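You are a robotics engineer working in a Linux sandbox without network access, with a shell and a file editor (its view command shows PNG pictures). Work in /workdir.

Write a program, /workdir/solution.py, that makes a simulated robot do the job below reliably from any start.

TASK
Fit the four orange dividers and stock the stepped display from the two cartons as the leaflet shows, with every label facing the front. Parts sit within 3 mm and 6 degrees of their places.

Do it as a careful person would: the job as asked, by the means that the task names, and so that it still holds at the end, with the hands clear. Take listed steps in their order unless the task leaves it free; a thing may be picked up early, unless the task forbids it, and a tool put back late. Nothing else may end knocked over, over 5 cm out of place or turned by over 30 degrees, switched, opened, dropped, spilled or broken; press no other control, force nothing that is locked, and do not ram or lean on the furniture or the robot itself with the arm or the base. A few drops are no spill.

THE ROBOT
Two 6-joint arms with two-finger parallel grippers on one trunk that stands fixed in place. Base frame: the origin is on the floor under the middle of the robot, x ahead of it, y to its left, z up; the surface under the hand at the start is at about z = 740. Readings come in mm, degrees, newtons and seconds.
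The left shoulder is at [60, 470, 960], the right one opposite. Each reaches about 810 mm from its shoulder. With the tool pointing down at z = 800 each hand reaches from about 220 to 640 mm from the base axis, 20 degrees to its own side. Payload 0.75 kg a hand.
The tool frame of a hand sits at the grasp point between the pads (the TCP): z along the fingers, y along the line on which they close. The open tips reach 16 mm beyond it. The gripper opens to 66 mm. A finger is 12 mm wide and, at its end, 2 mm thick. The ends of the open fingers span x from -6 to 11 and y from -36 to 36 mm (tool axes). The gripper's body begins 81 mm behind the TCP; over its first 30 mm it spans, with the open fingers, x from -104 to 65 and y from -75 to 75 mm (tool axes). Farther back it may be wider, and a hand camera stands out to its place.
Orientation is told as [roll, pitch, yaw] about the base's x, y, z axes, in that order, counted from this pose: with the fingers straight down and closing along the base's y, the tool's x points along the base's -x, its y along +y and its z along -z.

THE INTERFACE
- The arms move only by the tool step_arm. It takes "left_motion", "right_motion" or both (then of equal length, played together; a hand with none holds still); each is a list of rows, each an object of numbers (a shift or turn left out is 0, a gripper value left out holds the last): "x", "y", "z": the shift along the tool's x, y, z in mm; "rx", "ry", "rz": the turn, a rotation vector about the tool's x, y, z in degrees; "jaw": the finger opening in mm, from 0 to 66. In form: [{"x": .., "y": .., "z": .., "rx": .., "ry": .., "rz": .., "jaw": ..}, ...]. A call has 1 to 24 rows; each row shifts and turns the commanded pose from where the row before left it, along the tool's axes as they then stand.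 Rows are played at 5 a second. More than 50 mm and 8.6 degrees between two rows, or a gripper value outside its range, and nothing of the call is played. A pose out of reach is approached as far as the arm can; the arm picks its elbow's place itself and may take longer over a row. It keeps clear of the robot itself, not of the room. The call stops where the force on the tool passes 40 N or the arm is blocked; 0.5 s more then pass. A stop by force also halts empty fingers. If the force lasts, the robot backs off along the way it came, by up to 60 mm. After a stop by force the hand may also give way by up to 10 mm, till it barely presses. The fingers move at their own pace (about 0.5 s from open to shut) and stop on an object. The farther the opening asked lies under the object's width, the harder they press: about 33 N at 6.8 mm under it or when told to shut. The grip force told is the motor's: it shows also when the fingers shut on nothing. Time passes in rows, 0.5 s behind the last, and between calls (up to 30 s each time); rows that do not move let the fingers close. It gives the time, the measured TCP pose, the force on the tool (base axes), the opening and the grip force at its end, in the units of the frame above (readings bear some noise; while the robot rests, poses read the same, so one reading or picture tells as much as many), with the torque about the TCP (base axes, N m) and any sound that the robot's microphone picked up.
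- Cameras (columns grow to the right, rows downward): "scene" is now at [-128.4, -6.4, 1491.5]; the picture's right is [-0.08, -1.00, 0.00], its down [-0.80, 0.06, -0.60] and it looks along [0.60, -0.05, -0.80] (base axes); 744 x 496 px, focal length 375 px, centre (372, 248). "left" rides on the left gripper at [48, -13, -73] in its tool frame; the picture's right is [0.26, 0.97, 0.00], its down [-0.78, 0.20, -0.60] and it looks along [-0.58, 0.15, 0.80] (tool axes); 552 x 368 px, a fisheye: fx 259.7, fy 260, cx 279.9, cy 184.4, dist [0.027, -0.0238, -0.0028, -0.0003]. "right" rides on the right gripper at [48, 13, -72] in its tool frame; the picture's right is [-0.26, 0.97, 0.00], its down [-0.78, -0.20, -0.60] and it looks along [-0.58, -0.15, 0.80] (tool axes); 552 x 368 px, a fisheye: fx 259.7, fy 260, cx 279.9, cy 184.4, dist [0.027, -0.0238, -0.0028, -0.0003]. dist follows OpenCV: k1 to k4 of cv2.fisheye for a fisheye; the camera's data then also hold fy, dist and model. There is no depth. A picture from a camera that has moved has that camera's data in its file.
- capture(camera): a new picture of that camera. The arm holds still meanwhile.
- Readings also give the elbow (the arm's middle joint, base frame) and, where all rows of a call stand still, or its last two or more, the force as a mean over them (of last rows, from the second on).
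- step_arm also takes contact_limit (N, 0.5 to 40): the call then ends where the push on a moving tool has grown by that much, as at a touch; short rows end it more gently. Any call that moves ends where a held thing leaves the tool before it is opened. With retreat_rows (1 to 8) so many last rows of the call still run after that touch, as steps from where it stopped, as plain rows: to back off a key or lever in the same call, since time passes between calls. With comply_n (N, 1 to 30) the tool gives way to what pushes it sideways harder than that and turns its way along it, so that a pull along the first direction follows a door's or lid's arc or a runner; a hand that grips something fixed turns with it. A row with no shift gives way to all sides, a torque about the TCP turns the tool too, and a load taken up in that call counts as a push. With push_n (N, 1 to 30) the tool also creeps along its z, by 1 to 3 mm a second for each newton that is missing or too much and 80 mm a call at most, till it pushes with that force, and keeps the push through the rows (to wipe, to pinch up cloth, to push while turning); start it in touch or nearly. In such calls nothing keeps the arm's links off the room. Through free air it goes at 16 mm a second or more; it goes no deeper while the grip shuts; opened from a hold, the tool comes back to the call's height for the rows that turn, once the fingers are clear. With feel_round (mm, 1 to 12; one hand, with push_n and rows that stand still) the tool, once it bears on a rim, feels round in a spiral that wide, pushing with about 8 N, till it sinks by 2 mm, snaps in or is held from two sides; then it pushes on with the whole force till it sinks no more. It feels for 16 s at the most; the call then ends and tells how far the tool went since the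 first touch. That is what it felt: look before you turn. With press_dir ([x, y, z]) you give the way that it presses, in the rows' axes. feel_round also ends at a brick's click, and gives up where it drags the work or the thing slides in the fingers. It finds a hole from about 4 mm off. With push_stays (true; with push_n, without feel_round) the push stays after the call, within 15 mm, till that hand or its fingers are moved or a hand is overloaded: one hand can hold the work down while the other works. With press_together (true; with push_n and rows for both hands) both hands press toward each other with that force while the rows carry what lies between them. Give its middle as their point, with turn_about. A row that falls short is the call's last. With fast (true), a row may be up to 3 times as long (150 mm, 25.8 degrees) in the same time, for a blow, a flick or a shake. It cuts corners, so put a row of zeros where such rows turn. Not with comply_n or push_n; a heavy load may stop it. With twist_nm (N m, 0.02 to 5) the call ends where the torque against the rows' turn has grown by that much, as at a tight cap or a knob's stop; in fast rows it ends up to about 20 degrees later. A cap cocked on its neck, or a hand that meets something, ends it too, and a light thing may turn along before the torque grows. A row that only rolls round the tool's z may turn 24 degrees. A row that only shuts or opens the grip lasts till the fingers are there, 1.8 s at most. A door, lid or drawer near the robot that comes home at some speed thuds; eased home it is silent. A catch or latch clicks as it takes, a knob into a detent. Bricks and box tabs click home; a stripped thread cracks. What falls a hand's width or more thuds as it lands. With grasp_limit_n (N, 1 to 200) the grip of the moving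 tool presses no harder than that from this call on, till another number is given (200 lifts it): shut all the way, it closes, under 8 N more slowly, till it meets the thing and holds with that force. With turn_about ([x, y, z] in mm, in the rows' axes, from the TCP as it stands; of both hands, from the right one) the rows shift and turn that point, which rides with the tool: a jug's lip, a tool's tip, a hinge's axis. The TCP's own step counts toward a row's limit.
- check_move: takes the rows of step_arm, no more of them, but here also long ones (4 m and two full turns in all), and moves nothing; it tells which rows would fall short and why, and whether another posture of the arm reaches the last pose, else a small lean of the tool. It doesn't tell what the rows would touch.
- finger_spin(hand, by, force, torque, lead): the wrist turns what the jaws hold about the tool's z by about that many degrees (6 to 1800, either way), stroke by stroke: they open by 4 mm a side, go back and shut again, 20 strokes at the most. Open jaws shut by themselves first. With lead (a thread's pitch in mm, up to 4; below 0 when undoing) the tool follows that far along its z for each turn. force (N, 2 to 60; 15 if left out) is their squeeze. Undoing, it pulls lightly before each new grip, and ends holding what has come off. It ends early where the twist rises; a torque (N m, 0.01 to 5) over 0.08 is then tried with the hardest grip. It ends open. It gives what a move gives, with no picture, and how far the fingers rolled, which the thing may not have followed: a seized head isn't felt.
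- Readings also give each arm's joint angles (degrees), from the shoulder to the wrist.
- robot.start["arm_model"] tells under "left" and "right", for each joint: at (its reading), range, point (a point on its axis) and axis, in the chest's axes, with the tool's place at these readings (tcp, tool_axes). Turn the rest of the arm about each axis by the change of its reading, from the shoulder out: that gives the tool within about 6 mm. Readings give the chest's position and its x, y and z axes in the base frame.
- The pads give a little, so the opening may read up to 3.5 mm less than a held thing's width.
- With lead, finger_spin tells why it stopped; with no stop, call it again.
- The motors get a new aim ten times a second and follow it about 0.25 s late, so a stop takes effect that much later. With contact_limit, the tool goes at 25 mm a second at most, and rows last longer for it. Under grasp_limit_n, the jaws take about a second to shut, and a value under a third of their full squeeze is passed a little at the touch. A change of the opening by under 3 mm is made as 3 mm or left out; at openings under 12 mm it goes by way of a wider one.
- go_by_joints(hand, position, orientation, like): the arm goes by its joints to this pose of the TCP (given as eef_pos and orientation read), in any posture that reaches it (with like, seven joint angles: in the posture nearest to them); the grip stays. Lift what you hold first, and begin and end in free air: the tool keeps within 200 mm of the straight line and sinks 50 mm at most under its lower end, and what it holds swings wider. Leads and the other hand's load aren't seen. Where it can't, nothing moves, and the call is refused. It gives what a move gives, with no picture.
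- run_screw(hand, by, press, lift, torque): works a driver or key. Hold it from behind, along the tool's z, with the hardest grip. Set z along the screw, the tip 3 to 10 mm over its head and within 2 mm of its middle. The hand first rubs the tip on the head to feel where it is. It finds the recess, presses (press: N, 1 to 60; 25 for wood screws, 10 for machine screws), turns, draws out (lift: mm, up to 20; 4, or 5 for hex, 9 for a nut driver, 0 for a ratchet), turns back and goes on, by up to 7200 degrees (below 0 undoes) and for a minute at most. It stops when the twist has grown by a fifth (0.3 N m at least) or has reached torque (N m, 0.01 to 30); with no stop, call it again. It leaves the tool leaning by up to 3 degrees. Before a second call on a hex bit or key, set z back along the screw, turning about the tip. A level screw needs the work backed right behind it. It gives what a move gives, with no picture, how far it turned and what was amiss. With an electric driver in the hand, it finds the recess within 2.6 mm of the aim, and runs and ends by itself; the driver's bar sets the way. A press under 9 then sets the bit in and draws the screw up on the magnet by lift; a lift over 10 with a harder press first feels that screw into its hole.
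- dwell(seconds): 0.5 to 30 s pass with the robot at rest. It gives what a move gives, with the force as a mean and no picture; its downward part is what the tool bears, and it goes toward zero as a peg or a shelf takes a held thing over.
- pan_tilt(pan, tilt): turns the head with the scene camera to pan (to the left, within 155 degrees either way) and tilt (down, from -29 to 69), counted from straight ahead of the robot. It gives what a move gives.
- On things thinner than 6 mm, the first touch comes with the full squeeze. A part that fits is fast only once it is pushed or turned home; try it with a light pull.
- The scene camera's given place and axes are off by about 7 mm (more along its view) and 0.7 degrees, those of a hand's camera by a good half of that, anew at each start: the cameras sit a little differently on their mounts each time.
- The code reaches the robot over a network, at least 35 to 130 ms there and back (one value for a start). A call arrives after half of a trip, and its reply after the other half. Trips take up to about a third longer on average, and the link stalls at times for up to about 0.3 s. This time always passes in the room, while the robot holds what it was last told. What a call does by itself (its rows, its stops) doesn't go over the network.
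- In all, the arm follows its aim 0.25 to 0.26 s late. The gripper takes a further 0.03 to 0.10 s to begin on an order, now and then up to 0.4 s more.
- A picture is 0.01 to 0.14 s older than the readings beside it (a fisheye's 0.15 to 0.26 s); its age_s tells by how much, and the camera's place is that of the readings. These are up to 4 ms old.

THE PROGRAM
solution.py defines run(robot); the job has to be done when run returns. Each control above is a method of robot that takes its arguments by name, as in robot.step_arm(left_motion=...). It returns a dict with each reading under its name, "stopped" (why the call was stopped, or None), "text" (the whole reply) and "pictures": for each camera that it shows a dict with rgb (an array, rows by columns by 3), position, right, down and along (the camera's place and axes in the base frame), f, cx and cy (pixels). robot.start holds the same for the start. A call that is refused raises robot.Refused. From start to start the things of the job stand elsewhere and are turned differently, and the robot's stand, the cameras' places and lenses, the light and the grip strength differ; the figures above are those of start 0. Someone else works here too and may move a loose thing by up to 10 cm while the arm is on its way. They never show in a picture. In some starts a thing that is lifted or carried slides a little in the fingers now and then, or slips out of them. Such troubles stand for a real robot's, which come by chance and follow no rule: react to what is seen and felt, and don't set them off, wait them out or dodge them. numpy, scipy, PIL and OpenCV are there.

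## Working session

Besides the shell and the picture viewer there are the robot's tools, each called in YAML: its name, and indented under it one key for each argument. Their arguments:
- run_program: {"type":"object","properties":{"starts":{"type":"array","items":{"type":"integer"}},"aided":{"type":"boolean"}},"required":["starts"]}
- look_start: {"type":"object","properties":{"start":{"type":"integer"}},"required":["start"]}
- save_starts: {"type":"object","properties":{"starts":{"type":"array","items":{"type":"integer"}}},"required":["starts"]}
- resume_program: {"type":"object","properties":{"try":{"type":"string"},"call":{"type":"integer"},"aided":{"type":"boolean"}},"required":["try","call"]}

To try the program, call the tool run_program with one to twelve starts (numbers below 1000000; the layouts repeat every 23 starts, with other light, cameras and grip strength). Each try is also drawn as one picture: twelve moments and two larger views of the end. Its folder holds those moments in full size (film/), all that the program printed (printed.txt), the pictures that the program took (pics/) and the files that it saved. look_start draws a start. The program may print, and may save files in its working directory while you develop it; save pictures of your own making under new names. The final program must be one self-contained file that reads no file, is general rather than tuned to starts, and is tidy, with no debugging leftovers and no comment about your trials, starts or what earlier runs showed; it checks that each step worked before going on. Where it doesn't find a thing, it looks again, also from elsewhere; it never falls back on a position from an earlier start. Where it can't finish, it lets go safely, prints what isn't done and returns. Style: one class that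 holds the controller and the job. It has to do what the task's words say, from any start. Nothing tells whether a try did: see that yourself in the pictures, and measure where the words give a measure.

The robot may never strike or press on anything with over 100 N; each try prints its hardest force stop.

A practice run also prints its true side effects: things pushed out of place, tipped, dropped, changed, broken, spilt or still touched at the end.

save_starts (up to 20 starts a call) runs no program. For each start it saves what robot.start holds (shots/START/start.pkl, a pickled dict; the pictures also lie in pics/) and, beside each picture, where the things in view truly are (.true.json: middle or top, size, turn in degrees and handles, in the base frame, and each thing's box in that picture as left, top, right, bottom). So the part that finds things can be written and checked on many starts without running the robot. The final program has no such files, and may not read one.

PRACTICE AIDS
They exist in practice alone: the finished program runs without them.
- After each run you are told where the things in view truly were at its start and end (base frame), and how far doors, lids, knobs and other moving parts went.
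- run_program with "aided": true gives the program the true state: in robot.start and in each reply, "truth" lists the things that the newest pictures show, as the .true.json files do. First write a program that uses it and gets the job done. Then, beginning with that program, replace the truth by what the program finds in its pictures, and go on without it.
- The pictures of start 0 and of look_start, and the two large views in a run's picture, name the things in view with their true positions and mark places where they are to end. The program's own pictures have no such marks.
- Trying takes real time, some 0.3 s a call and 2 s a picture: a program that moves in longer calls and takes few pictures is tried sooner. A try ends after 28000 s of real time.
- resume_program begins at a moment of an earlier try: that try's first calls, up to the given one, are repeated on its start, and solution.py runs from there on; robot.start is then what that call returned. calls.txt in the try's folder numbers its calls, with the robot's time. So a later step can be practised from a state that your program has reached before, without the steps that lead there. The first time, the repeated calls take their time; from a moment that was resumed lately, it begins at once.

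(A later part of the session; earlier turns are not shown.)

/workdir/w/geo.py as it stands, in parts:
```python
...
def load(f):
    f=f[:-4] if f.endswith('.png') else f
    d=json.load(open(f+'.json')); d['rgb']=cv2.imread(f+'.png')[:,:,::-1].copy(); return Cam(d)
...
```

```bash
cd /workdir/w; cat > p1_geom.py <<'E'
import base64
from types import SimpleNamespace as Record

import cv2
import numpy as np
from scipy.optimize import least_squares
from scipy.spatial import ConvexHull
from scipy.spatial.transform import Rotation

# ------------------------------------------------------------------ poses (mm, degrees)

X, Y, Z = np.eye(3)


def pose(place=(0, 0, 0), turn=(0, 0, 0)):
    """4x4 pose from a place and a rotation vector or matrix."""
    turn = np.asarray(turn, float)
    out = np.eye(4)
    out[:3, :3] = turn if turn.ndim == 2 else Rotation.from_rotvec(turn, degrees=True).as_matrix()
    out[:3, 3] = place
    return out


def inverse(frame):
    return pose(-frame[:3, 3] @ frame[:3, :3], frame[:3, :3].T)


def carry(frame, points):
    return points @ frame[:3, :3].T + frame[:3, 3]


def shifted(frame, shift):
    return pose(frame[:3, 3] + shift, frame[:3, :3])


def nudged(frame, step, pivot=None):
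    """The frame shifted by step[:3] and turned by step[3:] about the pivot, in world axes."""
    pivot = frame[:3, 3] if pivot is None else pivot
    return pose(pivot + step[:3], step[3:]) @ shifted(frame, -pivot)


def difference(start, goal):
    """The step for which nudged(start, step) is the goal."""
    turn = Rotation.from_matrix(goal[:3, :3] @ start[:3, :3].T).as_rotvec(degrees=True)
    return np.r_[goal[:3, 3] - start[:3, 3], turn]


def between(start, goal, share):
    return nudged(start, difference(start, goal) * share)


def heading(frame):
    return np.degrees(np.arctan2(frame[1, 0], frame[0, 0]))


def lean(frame):
    return np.degrees(np.arccos(np.clip(frame[2, 2], -1, 1)))


def wrapped(angle, period=360):
    return (angle + period / 2) % period - period / 2


def norm(vectors):
    return np.linalg.norm(vectors, axis=-1)


def unit(vectors):
    return vectors / (norm(vectors)[..., None] + 1e-12)


# ------------------------------------------------------------------ shapes made of convex solids


def block(xs, ys, zs):
    return np.array([(x, y, z) for x in xs for y in ys for z in zs], float)


def ring(angles, deep, wide, squareness=2.0):
    """Points of an oval; angle 0 is its front, on the -x side."""
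    c, s = np.cos(np.radians(angles)), np.sin(np.radians(angles))
    radius = (np.abs(c / deep) ** squareness + np.abs(s / wide) ** squareness) ** (-1 / squareness)
    return np.stack([-c * radius, -s * radius], -1)


def drum(*levels):
    """Corners of a round solid; each level is its height and the arguments of ring."""
    angles = np.arange(5, 360, 10)
    return np.vstack([np.c_[ring(angles, *size), np.full(len(angles), z)] for z, *size in levels])


def shape(parts, spacing=3.0):
    """Face planes and edge samples of convex solids, each given as (corners, colour)."""
    planes, samples = [], []
    for index, (corners, _) in enumerate(parts):
        hull = ConvexHull(corners)
        faces = hull.equations
        planes.append(faces[np.unique(faces.round(3) + 0.0, axis=0, return_index=True)[1]])
        for face, (triangle, neighbours) in enumerate(zip(hull.simplices, hull.neighbors)):
            for opposite, other in enumerate(neighbours):
                a, b = corners[np.delete(triangle, opposite)]
                count = round(norm(b - a) / spacing + 0.3)
                if other > face and count and faces[face, :3] @ faces[other, :3] < 0.9995:
                    rest = np.r_[(b - a) / count, faces[face, :3], faces[other, :3], index]
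                    points = a + np.outer((np.arange(count) + 0.5) / count, b - a)
                    samples.append(np.c_[points, np.tile(rest, (count, 1))])
    samples = np.vstack(samples)
    corners = np.vstack([part[0] for part in parts])
    low, high = corners.min(0), corners.max(0)
    return Record(parts=parts, planes=np.vstack(planes).astype(np.float32),
                  firsts=np.cumsum([0] + [len(p) for p in planes[:-1]]),
                  colours=np.array([part[1] for part in parts], float),
                  edge=samples[:, :3], along=samples[:, 3:6], sides=samples[:, 6:12].reshape(-1, 2, 3),
                  owner=samples[:, 12].astype(int), corners=corners, low=low, high=high,
                  middle=(low + high) / 2, radius=norm(corners - (low + high) / 2).max(), prints=[])


def cast(origin, rays, things):
    """For each ray the distance to the first hit, the thing, its solid and its colour."""
    depth = np.full(len(rays), np.inf)
    which, solid = np.full((2, len(rays)), -1)
    colour = np.tile(WOOD, (len(rays), 1))
    for index, thing in enumerate(things):
        form = thing.shape
        start, ways = carry(inverse(thing.pose), origin), rays @ thing.pose[:3, :3]
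        ends = (np.array([form.low, form.high])[:, None] - start) / np.where(ways == 0, 1e-9, ways)
        near = np.flatnonzero(np.maximum(ends.min(0).max(1), 0) < ends.max(0).min(1) + 1)
        if not len(near):
            continue
        slope = ways[near].astype(np.float32) @ form.planes[:, :3].T
        slope[slope == 0] = 1e-9
        reach = -(form.planes @ np.r_[start, 1]).astype(np.float32) / slope
        enter = np.maximum.reduceat(np.where(slope < 0, reach, -np.inf), form.firsts, axis=1)
        leave = np.minimum.reduceat(np.where(slope > 0, reach, np.inf), form.firsts, axis=1)
        enter[(enter > leave) | (enter <= 0)] = np.inf
        first, distance = enter.argmin(1), enter.min(1)
        closer = distance < depth[near]
        hit = near[closer]
        depth[hit], which[hit], solid[hit] = distance[closer], index, first[closer]
        colour[hit] = form.colours[first[closer]]
    return depth, which, solid, colour


def gaps(points, things, far=40.0):
    """How far each point is from the nearest of the things, up to far; negative inside."""
    gap = np.full(len(points), far)
    for thing in things:
        form, local = thing.shape, carry(inverse(thing.pose), points)
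        near = np.flatnonzero(np.maximum(form.low - local, local - form.high).max(1) < far)
        if len(near):
            height = local[near].astype(np.float32) @ form.planes[:, :3].T + form.planes[:, 3]
            gap[near] = np.minimum(gap[near], np.maximum.reduceat(height, form.firsts, axis=1).min(1))
    return gap


E
cat > p3_see.py <<'E'
# ------------------------------------------------------------------ pictures


def make_view(picture, frame=None):
    """A picture with its lens and the pose of its camera."""
    if frame is None:
        axes = np.array([picture['right'], picture['down'], picture['along']]).T
        frame = pose(picture['position'], Rotation.from_matrix(axes).as_matrix())
    image = np.asarray(picture['rgb'], np.float32)
    view = Record(image=image, pose=frame, dist=picture.get('dist'),
                  focal=np.array([picture['f'], picture.get('fy', picture['f'])]),
                  centre=np.array([picture['cx'], picture['cy']]), free=np.zeros(image.shape[:2], np.uint8))
    view.free[3:-3, 3:-3] = 1
    if view.dist is not None:
        rows, columns = np.indices(view.free.shape)
        view.free[np.hypot(columns - view.centre[0], rows - view.centre[1]) > LENS_RADIUS] = 0
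    return view


def bend(view, angle):
    return 1 + sum(k * angle ** (2 * n + 2) for n, k in enumerate(view.dist))


def project(view, points):
    local = (points - view.pose[:3, 3]) @ view.pose[:3, :3]
    if view.dist is None:
        return local[..., :2] / np.maximum(local[..., 2:], 1) * view.focal + view.centre
    off = norm(local[..., :2]) + 1e-9
    angle = np.minimum(np.arctan2(off, local[..., 2]), 1.45)
    return local[..., :2] * (angle * bend(view, angle) / off)[..., None] * view.focal + view.centre


def rays_of(view, pixels):
    flat = (pixels - view.centre) / view.focal
    if view.dist is not None:
        angle = off = norm(flat) + 1e-9
        for _ in range(5):
            angle = np.minimum(off / bend(view, angle), 1.45)
        flat = flat * (np.tan(angle) / off)[..., None]
    return unit(np.concatenate([flat, np.ones_like(flat[..., :1])], -1)) @ view.pose[:3, :3].T


def lookup(image, pixels, method=cv2.INTER_LINEAR):
    """The image's values at any array of pixels; zero outside of it."""
    flat = np.asarray(pixels, np.float32).reshape(-1, 2)
    padded = np.resize(flat, (len(flat) // 1024 + 1, 1024, 2))
    values = cv2.remap(image, padded, None, method).reshape(-1, *image.shape[2:])
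    return values[:len(flat)].reshape(*pixels.shape[:-1], *image.shape[2:])


def is_free(view, pixels):
    return lookup(view.free, pixels, cv2.INTER_NEAREST) > 0


def pixel_rates(view, points, pivot):
    """How the points' pixels move with each of the six numbers of a nudge: (points, 2, 6)."""
    base = project(view, points)
    shift = np.stack([project(view, points + 0.05 * axis) - base for axis in (X, Y, Z)], -1) / 0.05
    return np.concatenate([shift, np.radians(np.cross((points - pivot)[:, None], shift))], -1)


def outline(view, thing, others):
    """The samples of the thing's edges that should show as a change of colour."""
    form, eye = thing.shape, view.pose[:3, 3]
    facing = np.einsum('nsk,nk->ns', form.sides, carry(inverse(thing.pose), eye) - form.edge) > 0
    index = np.flatnonzero(facing[:, 0] != facing[:, 1])
    index = index[is_free(view, project(view, carry(thing.pose, form.edge[index])))]

    def moved(by):
        return project(view, carry(thing.pose, form.edge[index] + by))

    pixels = moved(0)
    along = (moved(0.1 * form.along[index]) - pixels) * 10
    normals = unit(along[:, ::-1] * [-1, 1])
    normals *= np.sign(((moved(0.1 * form.sides[index].sum(1)) - pixels) * normals).sum(1))[:, None]
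    probes = pixels + np.array([-2, -0.3, 0.3, 2])[:, None, None] * normals
    _, which, solid, colour = cast(eye, rays_of(view, probes.reshape(-1, 2)), [thing] + others)
    which, solid, colour = which.reshape(4, -1), solid.reshape(4, -1), colour.reshape(4, -1, 3)
    keep = ((which[1] == 0) & (solid[1] == form.owner[index]) & (norm(colour[2] - colour[1]) > 0.15)
            & (norm(colour[0] - colour[1]) < 0.15) & (norm(colour[3] - colour[2]) < 0.15))
    return Record(index=index[keep], normals=normals[keep], inside=colour[1, keep], outside=colour[2, keep],
                  length=np.minimum(norm(along[keep]), 6))


def find_edges(view, pixels, marks, reach):
    """Looks along the marks' normals for their change of colour: offsets in pixels, and which were found."""
    steps = np.arange(-reach - 1.5, reach + 1.6, 0.5)
    sideways = np.array([-1.2, 0, 1.2])[:, None, None, None] * (marks.normals[:, ::-1] * [-1, 1])[:, None]
    probes = pixels[:, None] + steps[:, None] * marks.normals[:, None] + sideways
    profile = lookup(view.image, probes, cv2.INTER_CUBIC).mean(0)
    change = marks.outside - marks.inside
    level = np.einsum('nsc,nc->ns', profile, unit(change))
    slope = level[:, 2:] - level[:, :-2]
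    slope, steps = (slope[:, :-2] + 2 * slope[:, 1:-1] + slope[:, 2:]) / 4, steps[2:-2]
    peaks = (slope[:, 1:-1] >= slope[:, :-2]) & (slope[:, 1:-1] >= slope[:, 2:])
    best = (peaks * slope[:, 1:-1] * np.exp(-0.5 * (steps[1:-1] / reach) ** 2)).argmax(1) + 1
    rows = np.arange(len(best))
    before, peak, after = (slope[rows, best + k] for k in (-1, 0, 1))
    offsets = steps[best] + np.clip(0.25 * (before - after) / (before - 2 * peak + after - 1e-9), -0.5, 0.5)
    light = norm(profile[rows, best + 2]) / norm((marks.outside + marks.inside) / 2)
    strong = peak > np.maximum(2.0, 0.07 * light * norm(change))
    return offsets, peaks[rows, best - 1] & strong


E
cat > p2_models.py <<'E'
LENS_RADIUS = 272
WHITE, WOOD, BLACK = (1, 1, 1), (0.75, 0.62, 0.47), (0.17, 0.17, 0.17)
E
cat > dev.py <<'E'
import sys, pickle, glob, json, os, time
for _f in sorted(glob.glob(os.path.dirname(os.path.abspath(__file__))+'/p[1-8]_*.py')): exec(compile(open(_f).read(),_f,'exec'))
np.set_printoptions(suppress=True, precision=2, linewidth=170)
def loadpic(f):
    f=f[:-4] if f.endswith('.png') else f
    d=json.load(open(f+'.json')); d['rgb']=cv2.imread(f+'.png')[:,:,::-1].copy(); return d
def save(n,im): cv2.imwrite(n,np.ascontiguousarray(im[...,::-1]))
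def show(view,things,others=None,sc=2,g=.7,flip=True,roi=None):
    im=np.clip(view.image/np.percentile(view.image[...,1],97)*.9,0,1)**g*255
    im=cv2.resize(im.astype(np.uint8),None,fx=sc,fy=sc,interpolation=cv2.INTER_CUBIC)
    for t in things:
        m=outline(view,t,[o for o in (things if others is None else others) if o is not t]); px=project(view,carry(t.pose,t.shape.edge[m.index]))
        if not len(px): continue
        off,ok=find_edges(view,px,m,2)
        for u,k in zip(px,ok): cv2.circle(im,tuple((((u+.5)*sc-.5)*16).round().astype(int).tolist()),12,(0,255,0) if k else (255,0,0),-1,cv2.LINE_AA,4)
    if roi is not None: im=im[int(roi[1]*sc):int(roi[3]*sc),int(roi[0]*sc):int(roi[2]*sc)]
    return np.ascontiguousarray(im[::-1,::-1]) if flip and view.dist is not None else im
def grid(ims,cols):
    H=max(i.shape[0] for i in ims); W=max(i.shape[1] for i in ims)
    ims=[cv2.copyMakeBorder(i,0,H-i.shape[0],0,W-i.shape[1],0) for i in ims]
    while len(ims)%cols: ims.append(np.zeros_like(ims[0]))
    return np.vstack([np.hstack(ims[i:i+cols]) for i in range(0,len(ims),cols)])
def edge_ids(form):
    """for each edge sample: the two corner indices (global) and the share between them"""
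    out=np.zeros((len(form.edge),3)); base=0
    for k,(c,_) in enumerate(form.parts):
        for i in np.flatnonzero(form.owner==k):
            d=c-form.edge[i]; u=unit(form.along[i]); t=d@u; on=norm(d-t[:,None]*u)<1e-4
            a=np.flatnonzero(on&(t<0)); b=np.flatnonzero(on&(t>0)); a=a[t[a].argmax()]; b=b[t[b].argmin()]
            out[i]=base+a,base+b,-t[a]/(t[b]-t[a])
        base+=len(c)
    return out[:,0].astype(int),out[:,1].astype(int),out[:,2]
def param_rates(make,p,form):
    """d(edge sample)/d(param): (n,3,k)"""
    a,b,t=edge_ids(form); C=form.corners; out=[]
    for k in range(len(p)):
        q=np.array(p,float); q[k]+=.01; D=(np.vstack([x[0] for x in make(q)])-C)/.01; out.append(D[a]*(1-t[:,None])+D[b]*t[:,None])
    return np.stack(out,-1)
E
cat > fing2.py <<'E'
from dev import *
MOUNT={'right':pose([48,13,-71.7],[-25.76,-33.46,100.77]),'left':pose([48,-13,-71.7],[-31.2,-24.02,72.44])}
# distal hull (inner points first), proximal hull
D0=[(3,0,17),(-6,0,17),(3,2,17),(-6,2,17),(13,7,-35),(14,21,-35),(-33,8,-53),(-30,26,-53),(0,8,-53)]
prof=[(12,-33),(18,-39),(21,-46),(21,-53),(16,-60),(14,-80),(-30,-80),(-33,-57)]
p=np.r_[np.ravel(D0),np.ravel(prof),7,25.]
def make(p,sg=1):
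    D=p[:27].reshape(9,3); pr=p[27:43].reshape(8,2); B=np.array([(x,y,z) for x,z in pr for y in p[43:45]])
    return [(D*[1,sg,1],BLACK),(B*[1,sg,1],BLACK)]
d='../runs/006_start10/pics/'
jaws=[65.9,56,46,36,26,16,8]
F={'right':[293,295,297,299,301,303,305],'left':[318,320,322,324,327,329,331]}
groups=[]
for h in F: groups.append(Record(h=h,name='s10',T=MOUNT[h].copy(),V=[(make_view(loadpic(d+'%d_%s'%(n,h))),j) for n,j in zip(F[h],jaws)]))
for i in list(range(25))+[46]:
    s=pickle.load(open(f'../shots/{i}/start.pkl','rb'))
    for h in F: groups.append(Record(h=h,name=i,T=MOUNT[h].copy(),V=[(make_view(s['pictures'][h]),65.9)]))
p0=p.copy()
def step(rng,shape_free):
    global p
    forms={sg:shape(make(p,sg),2) for sg in(1,-1)}; rates={sg:param_rates(lambda q:make(q,sg),p,forms[sg]) for sg in forms}
    K=len(p); N=K+6*len(groups); A=np.zeros((N,N)); b=np.zeros(N); res=[]
    for gi,g in enumerate(groups):
        o=K+6*gi; rr=[]
        for v,j in g.V:
            v.pose=g.T; th={sg:Record(shape=forms[sg],pose=pose([0,sg*j/2,0])) for sg in forms}
            for sg in forms:
                m=outline(v,th[sg],[th[-sg]]); P=carry(th[sg].pose,forms[sg].edge[m.index]); px=project(v,P); off,ok=find_edges(v,px,m,rng)
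                G=np.einsum('nk,nkj->nj',m.normals,pixel_rates(v,P,g.T[:3,3]))
                J=np.c_[np.einsum('nk,nkj->nj',G[:,:3],rates[sg][m.index])*shape_free,-G]; s=max(.5,rng/4); w=ok*m.length/20/(1+(off/s)**2)**2/s**2*np.where(forms[sg].owner[m.index]==0,1,.2)
                ix=np.r_[:K,o:o+6]; A[np.ix_(ix,ix)]+=J.T@(J*w[:,None]); b[ix]+=J.T@(w*off); rr.append(off[ok&(forms[sg].owner[m.index]==0)])
        W=1/np.array([3,3,3,.4,.4,.4])**2; A[o:o+6,o:o+6]+=np.diag(W); b[o:o+6]+=W*difference(g.T,MOUNT[g.h]); g.res=np.concatenate(rr); res.append(g.res)
    A[:K,:K]+=np.eye(K)*(1/5**2+.2); b[:K]+=(p0-p)/5**2*shape_free
    x=np.linalg.solve(A,b); p=p+x[:K]
    for gi,g in enumerate(groups): g.T=nudged(g.T,x[K+6*gi:K+6*gi+6])
    return np.median(abs(np.concatenate(res)))
for rng in(24,24,20,16): print(step(rng,0),end=' ')
for rng in(16,16,12,12,8,8,8,6,6,4,4,4,3,3,3): print(step(rng,1).round(2),end=' ')
print(p[:27].reshape(9,3),p[27:43].reshape(8,2).T,p[43:])
E=np.array([difference(MOUNT[g.h],g.T) for g in groups]); print(E.mean(0),E.std(0)); print(E[:2],E[22:24]); print(np.array([np.median(abs(g.res)) for g in groups]))
pickle.dump(p,open('fing.pkl','wb'))
forms={sg:shape(make(p,sg),2) for sg in(1,-1)}
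ims=[]
for g,k in((groups[0],0),(groups[0],5),(groups[1],2),(groups[5],0)):
    v,j=g.V[k]; ims.append(show(v,[Record(shape=forms[sg],pose=pose([0,sg*j/2,0])) for sg in forms],sc=1.4,g=.5,flip=False))
save('a.png',grid(ims,2))
E
export OMP_NUM_THREADS=1 OPENBLAS_NUM_THREADS=1; time python3 fing2.py
```

```text
8.40471902057005 4.571511488661786 1.993508174241168 1.118818310335523 0.92 0.55 0.43 0.33 0.29 0.21 0.2 0.19 0.16 0.15 0.13 0.12 0.12 0.11 0.11 [[  6.1    0.    17.22]
 [ -3.94   0.02  17.34]
 [  5.62   1.95  18.21]
 [ -6.     2.    17.  ]
 [ 13.     7.   -35.  ]
 [ 16.15  24.22 -33.59]
 [-29.39   7.12 -54.  ]
 [-29.99  26.   -52.99]
 [  1.59   7.08 -53.2 ]] [[ 12.    20.64  24.5   25.    16.    12.5  -30.07 -33.8 ]
 [-33.01 -39.51 -44.49 -49.8  -60.   -79.38 -80.01 -56.55]] [ 8.14 26.33]
[-0.16 -0.21 -0.03 -0.04 -0.   -0.04] [2.13 1.92 3.04 0.17 0.17 0.21]
[[ 3.71  4.75 -6.32  0.16  0.36  0.4 ]
 [-3.25 -1.15  6.28 -0.21  0.1  -0.36]] [[ 2.29  1.06 -0.04  0.12  0.02 -0.55]
 [-3.26 -0.94  6.21 -0.06  0.08 -0.28]]
[0.12 0.15 0.1  0.09 0.08 0.09 0.12 0.09 0.38 0.11 0.28 0.11 0.08 0.1  0.12 0.13 0.12 0.08 0.07 0.1  0.2  0.12 0.28 0.16 0.11 0.09 0.13 0.14 0.07 0.08 0.22 0.1  0.08
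 0.11 0.08 0.14 0.1  0.09 0.2  0.09 0.22 0.08 0.09 0.11 0.13 0.1  0.18 0.1  0.1  0.1  0.09 1.24 0.1  0.12]
real	0m6.792s
user	0m6.312s
sys	0m0.362s
```

View /workdir/w/a.png

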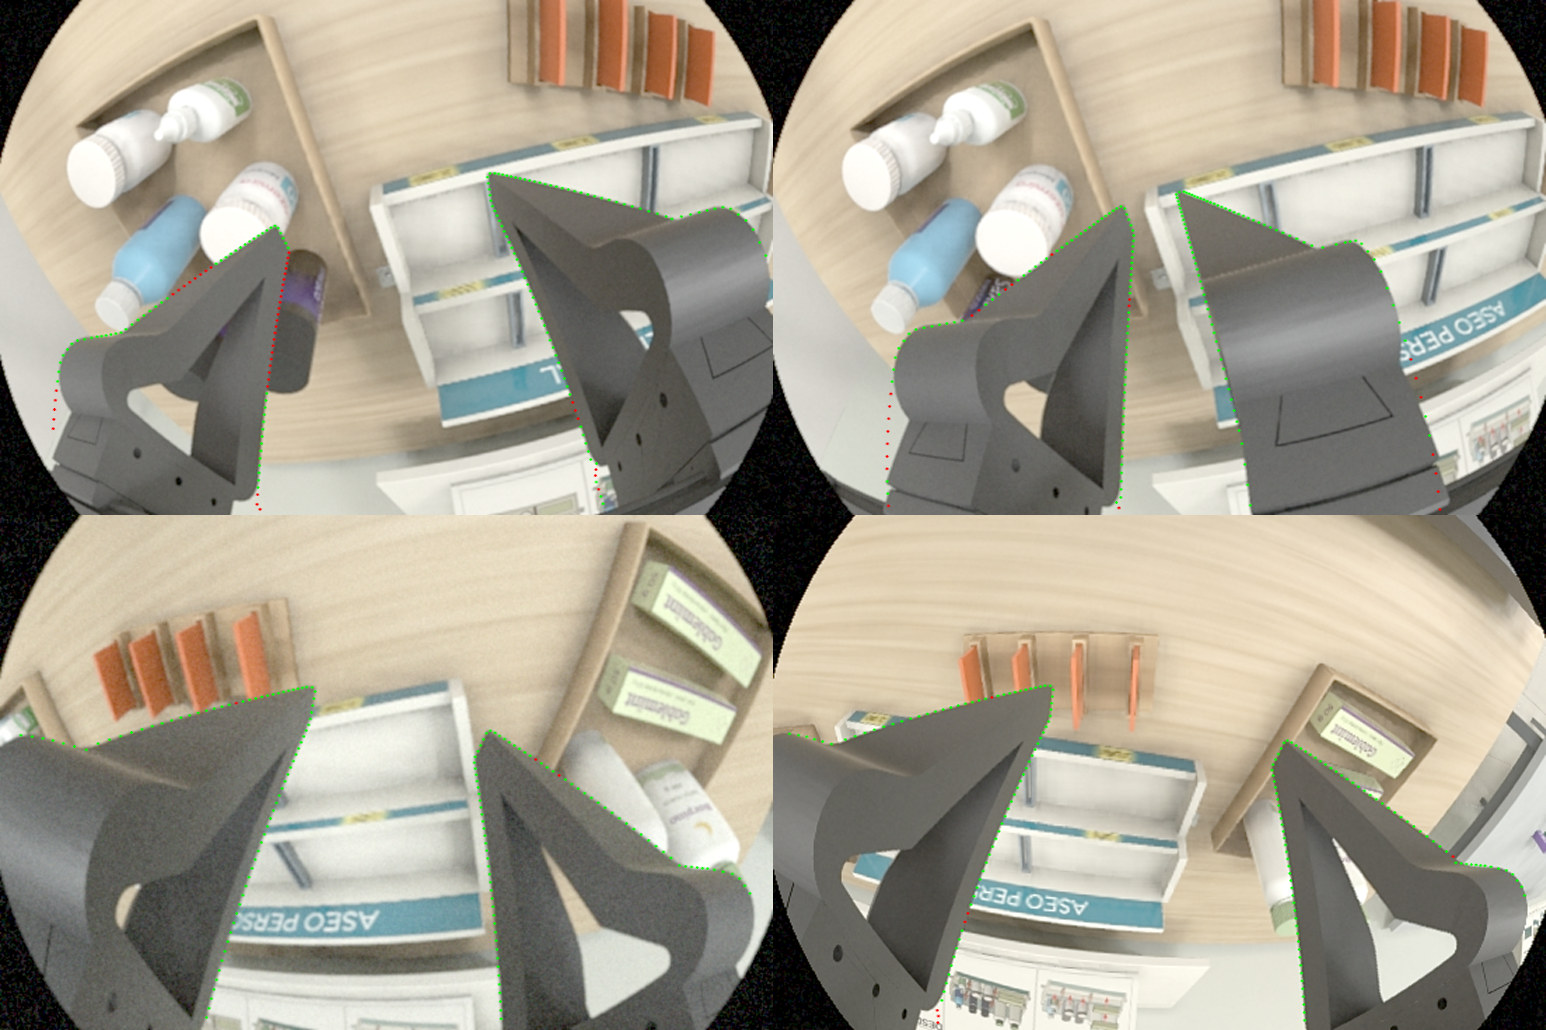

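```bash
cd /workdir/w; cat > disp3.py <<'E'
from dev import *
TEAL,YELLOW,SLATE,DARK,ORANGE,CARD=(.22,.47,.52),(.98,.92,.5),(.42,.46,.5),(.2,.2,.2),(.85,.3,.15),(.62,.46,.3)
P0=dict(W=212,Wo=222.3,x1=10,x2=87.4,x3=97.7,x4=174.8,x5=185.3,h1=23.9,s1=0.1,f1=10.9,h2=57.6,s2=45.4,f2=44.8,h3=117.2,s3=77.7,sw1=38.6,sw2=72.4,
   ya=31.7,yb=-126.3,so=6.3,si=3.4,sh1=23.8,sh2=57.5,sa1=10.1,sb1=86.9,sa2=97.8,sb2=174.3,se=3.2,t1=123.2,t2=-46.7,t3=-170.3,tw=19.6,ti=1.9,ui=1.4,
   rx=410-531,ry=-110+67,ra=29,gap=50,dh=56,dl=34,dt=2,sc=1)
keys=list(P0)
def make(p):
    g=Record(**dict(zip(keys,p))); B=[]; W=(-g.W,g.W)
    def b(*a): B.append((block(*a[:3])*g.sc,a[3]))
    b((0,g.x1),W,(0,g.h1),WHITE); b((g.x1,g.x2),W,(0,g.f1),WHITE); b((g.x2,g.x3),W,(0,g.h2),WHITE); b((g.x3,g.x4),W,(0,g.f2),WHITE); b((g.x4,g.x5),W,(0,g.h3),WHITE)
    for y in((g.W,g.Wo),(-g.Wo,-g.W)): b((0,g.x2),y,(0,g.sw1),WHITE); b((g.x2,g.x5),y,(0,g.sw2),WHITE)
    b((-.05,0),W,(g.s1,g.h1),TEAL); b((g.x2-.05,g.x2),W,(g.s2,g.h2),TEAL); b((g.x4-.05,g.x4),W,(g.s3,g.h3),TEAL)
    for t in(g.t1,g.t2,g.t3): b((-.1,-.05),(t-g.tw,t+g.tw),(g.s1+g.ti,g.h1-g.ti),YELLOW); b((g.x2-.1,g.x2-.05),(t-g.tw,t+g.tw),(g.s2+g.ui,g.h2-g.ui),YELLOW)
    for y in(g.ya,g.yb):
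        for a,c,f,h in((g.sa1,g.sb1,g.f1,g.sh1),(g.sa2,g.sb2,g.f2,g.sh2)):
            b((a,c),(y-g.so,y+g.so),(f,h),SLATE); b((a+g.se,c-g.se),(y-g.si,y+g.si),(h,h+.03),DARK)
    T=pose([g.rx,g.ry,0],[0,0,g.ra])
    B.append((carry(T,block((-40,40),(-95,95),(0,4))),CARD))
    for k in(-1.5,-.5,.5,1.5):
        y=k*g.gap; B.append((carry(T,block((-38,38),(y-6,y+6),(4,23))),CARD)); B.append((carry(T,block((-g.dl,g.dl),(y-g.dt,y+g.dt),(23,g.dh))),ORANGE))
    return B
import dba
cams,_=pickle.load(open('ba2.pkl','rb')); V=[]
for c in cams:
    v=make_view(loadpic('../runs/005_start20/pics/'+c.name),pose(c.p,c.R)); v.free&=c.mask; v.name=c.name; V.append(v)
V[16].pose=pose(cams[16].p0+[3,2,2],Rot.from_rotvec([-.6,.5,0],degrees=True).as_matrix()@cams[16].R0) if (Rot:=Rotation) else 0
p=np.array([P0[k] for k in keys],float)
def step(rng,free,rdiv=None):
    global p
    form=shape(make(p),4); rates=param_rates(make,p,form)*np.array([k in free for k in keys]); th=Record(shape=form,pose=np.eye(4))
    K=len(p); N=K+6*len(V); A=np.eye(N)*.01; b=np.zeros(N); res=[]
    for i,v in enumerate(V):
        m=outline(v,th,[]); P=form.edge[m.index]; px=project(v,P); off,ok=find_edges(v,px,m,rng); col=form.colours[form.owner[m.index]]
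        isd=norm(col-ORANGE)<.01; ok&=norm(col-CARD)>.01; s=np.full(len(P),max(.3,rng/5))
        if rdiv: o2,k2=find_edges(v,px,m,rdiv); off=np.where(isd,o2,off); ok=np.where(isd,k2,ok); s[isd]=rdiv/3
        ok&=~(isd&(P[:,2]<26))
        G=np.einsum('nk,nkj->nj',m.normals,pixel_rates(v,P,v.pose[:3,3])); J=np.c_[np.einsum('nk,nkj->nj',G[:,:3],rates[m.index]),-G]
        w=ok*m.length/20/(1+(off/s)**2)**2/s**2; o=K+6*i; ix=np.r_[:K,o:o+6]; A[np.ix_(ix,ix)]+=J.T@(J*w[:,None]); b[ix]+=J.T@(w*off); res.append(off[ok])
    A[:K,:K]+=np.eye(K)*.1; x=np.linalg.solve(A,b); p=p+x[:K]
    for i,v in enumerate(V): v.pose=nudged(v.pose,x[K+6*i:K+6*i+6])
    return np.median(abs(np.concatenate(res))).round(3)
for r in(8,8,5,5,3,3): print(step(r,['rx','ry','ra'],8),end=' ')
free=[k for k in keys if k not in('W','sc')]
for r in(3,3,2,2,2,2): print(step(r,free),end=' ')
print({k:round(float(x),2) for k,x in zip(keys,p)})
pickle.dump({v.name:v.pose for v in V},open('poses005.pkl','wb'))
E
export OMP_NUM_THREADS=1 OPENBLAS_NUM_THREADS=1; time python3 disp3.py
```

```text
0.17 0.162 0.159 0.156 0.151 0.148 0.146 0.127 0.12 0.118 0.117 0.117 {'W': 212.0, 'Wo': 222.5, 'x1': 9.99, 'x2': 87.59, 'x3': 97.64, 'x4': 174.87, 'x5': 186.09, 'h1': 24.06, 's1': -0.34, 'f1': 10.77, 'h2': 57.37, 's2': 45.11, 'f2': 44.33, 'h3': 116.97, 's3': 77.29, 'sw1': 38.48, 'sw2': 72.05, 'ya': 31.73, 'yb': -126.38, 'so': 6.34, 'si': 3.58, 'sh1': 23.75, 'sh2': 57.35, 'sa1': 9.63, 'sb1': 86.63, 'sa2': 96.98, 'sb2': 173.96, 'se': 3.53, 't1': 123.21, 't2': -46.78, 't3': -170.39, 'tw': 19.63, 'ti': 1.9, 'ui': 0.94, 'rx': -120.62, 'ry': -44.02, 'ra': 28.15, 'gap': 49.44, 'dh': 56.53, 'dl': 33.59, 'dt': 2.16, 'sc': 1.0}
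real	0m10.828s
user	0m10.525s
sys	0m0.383s
```

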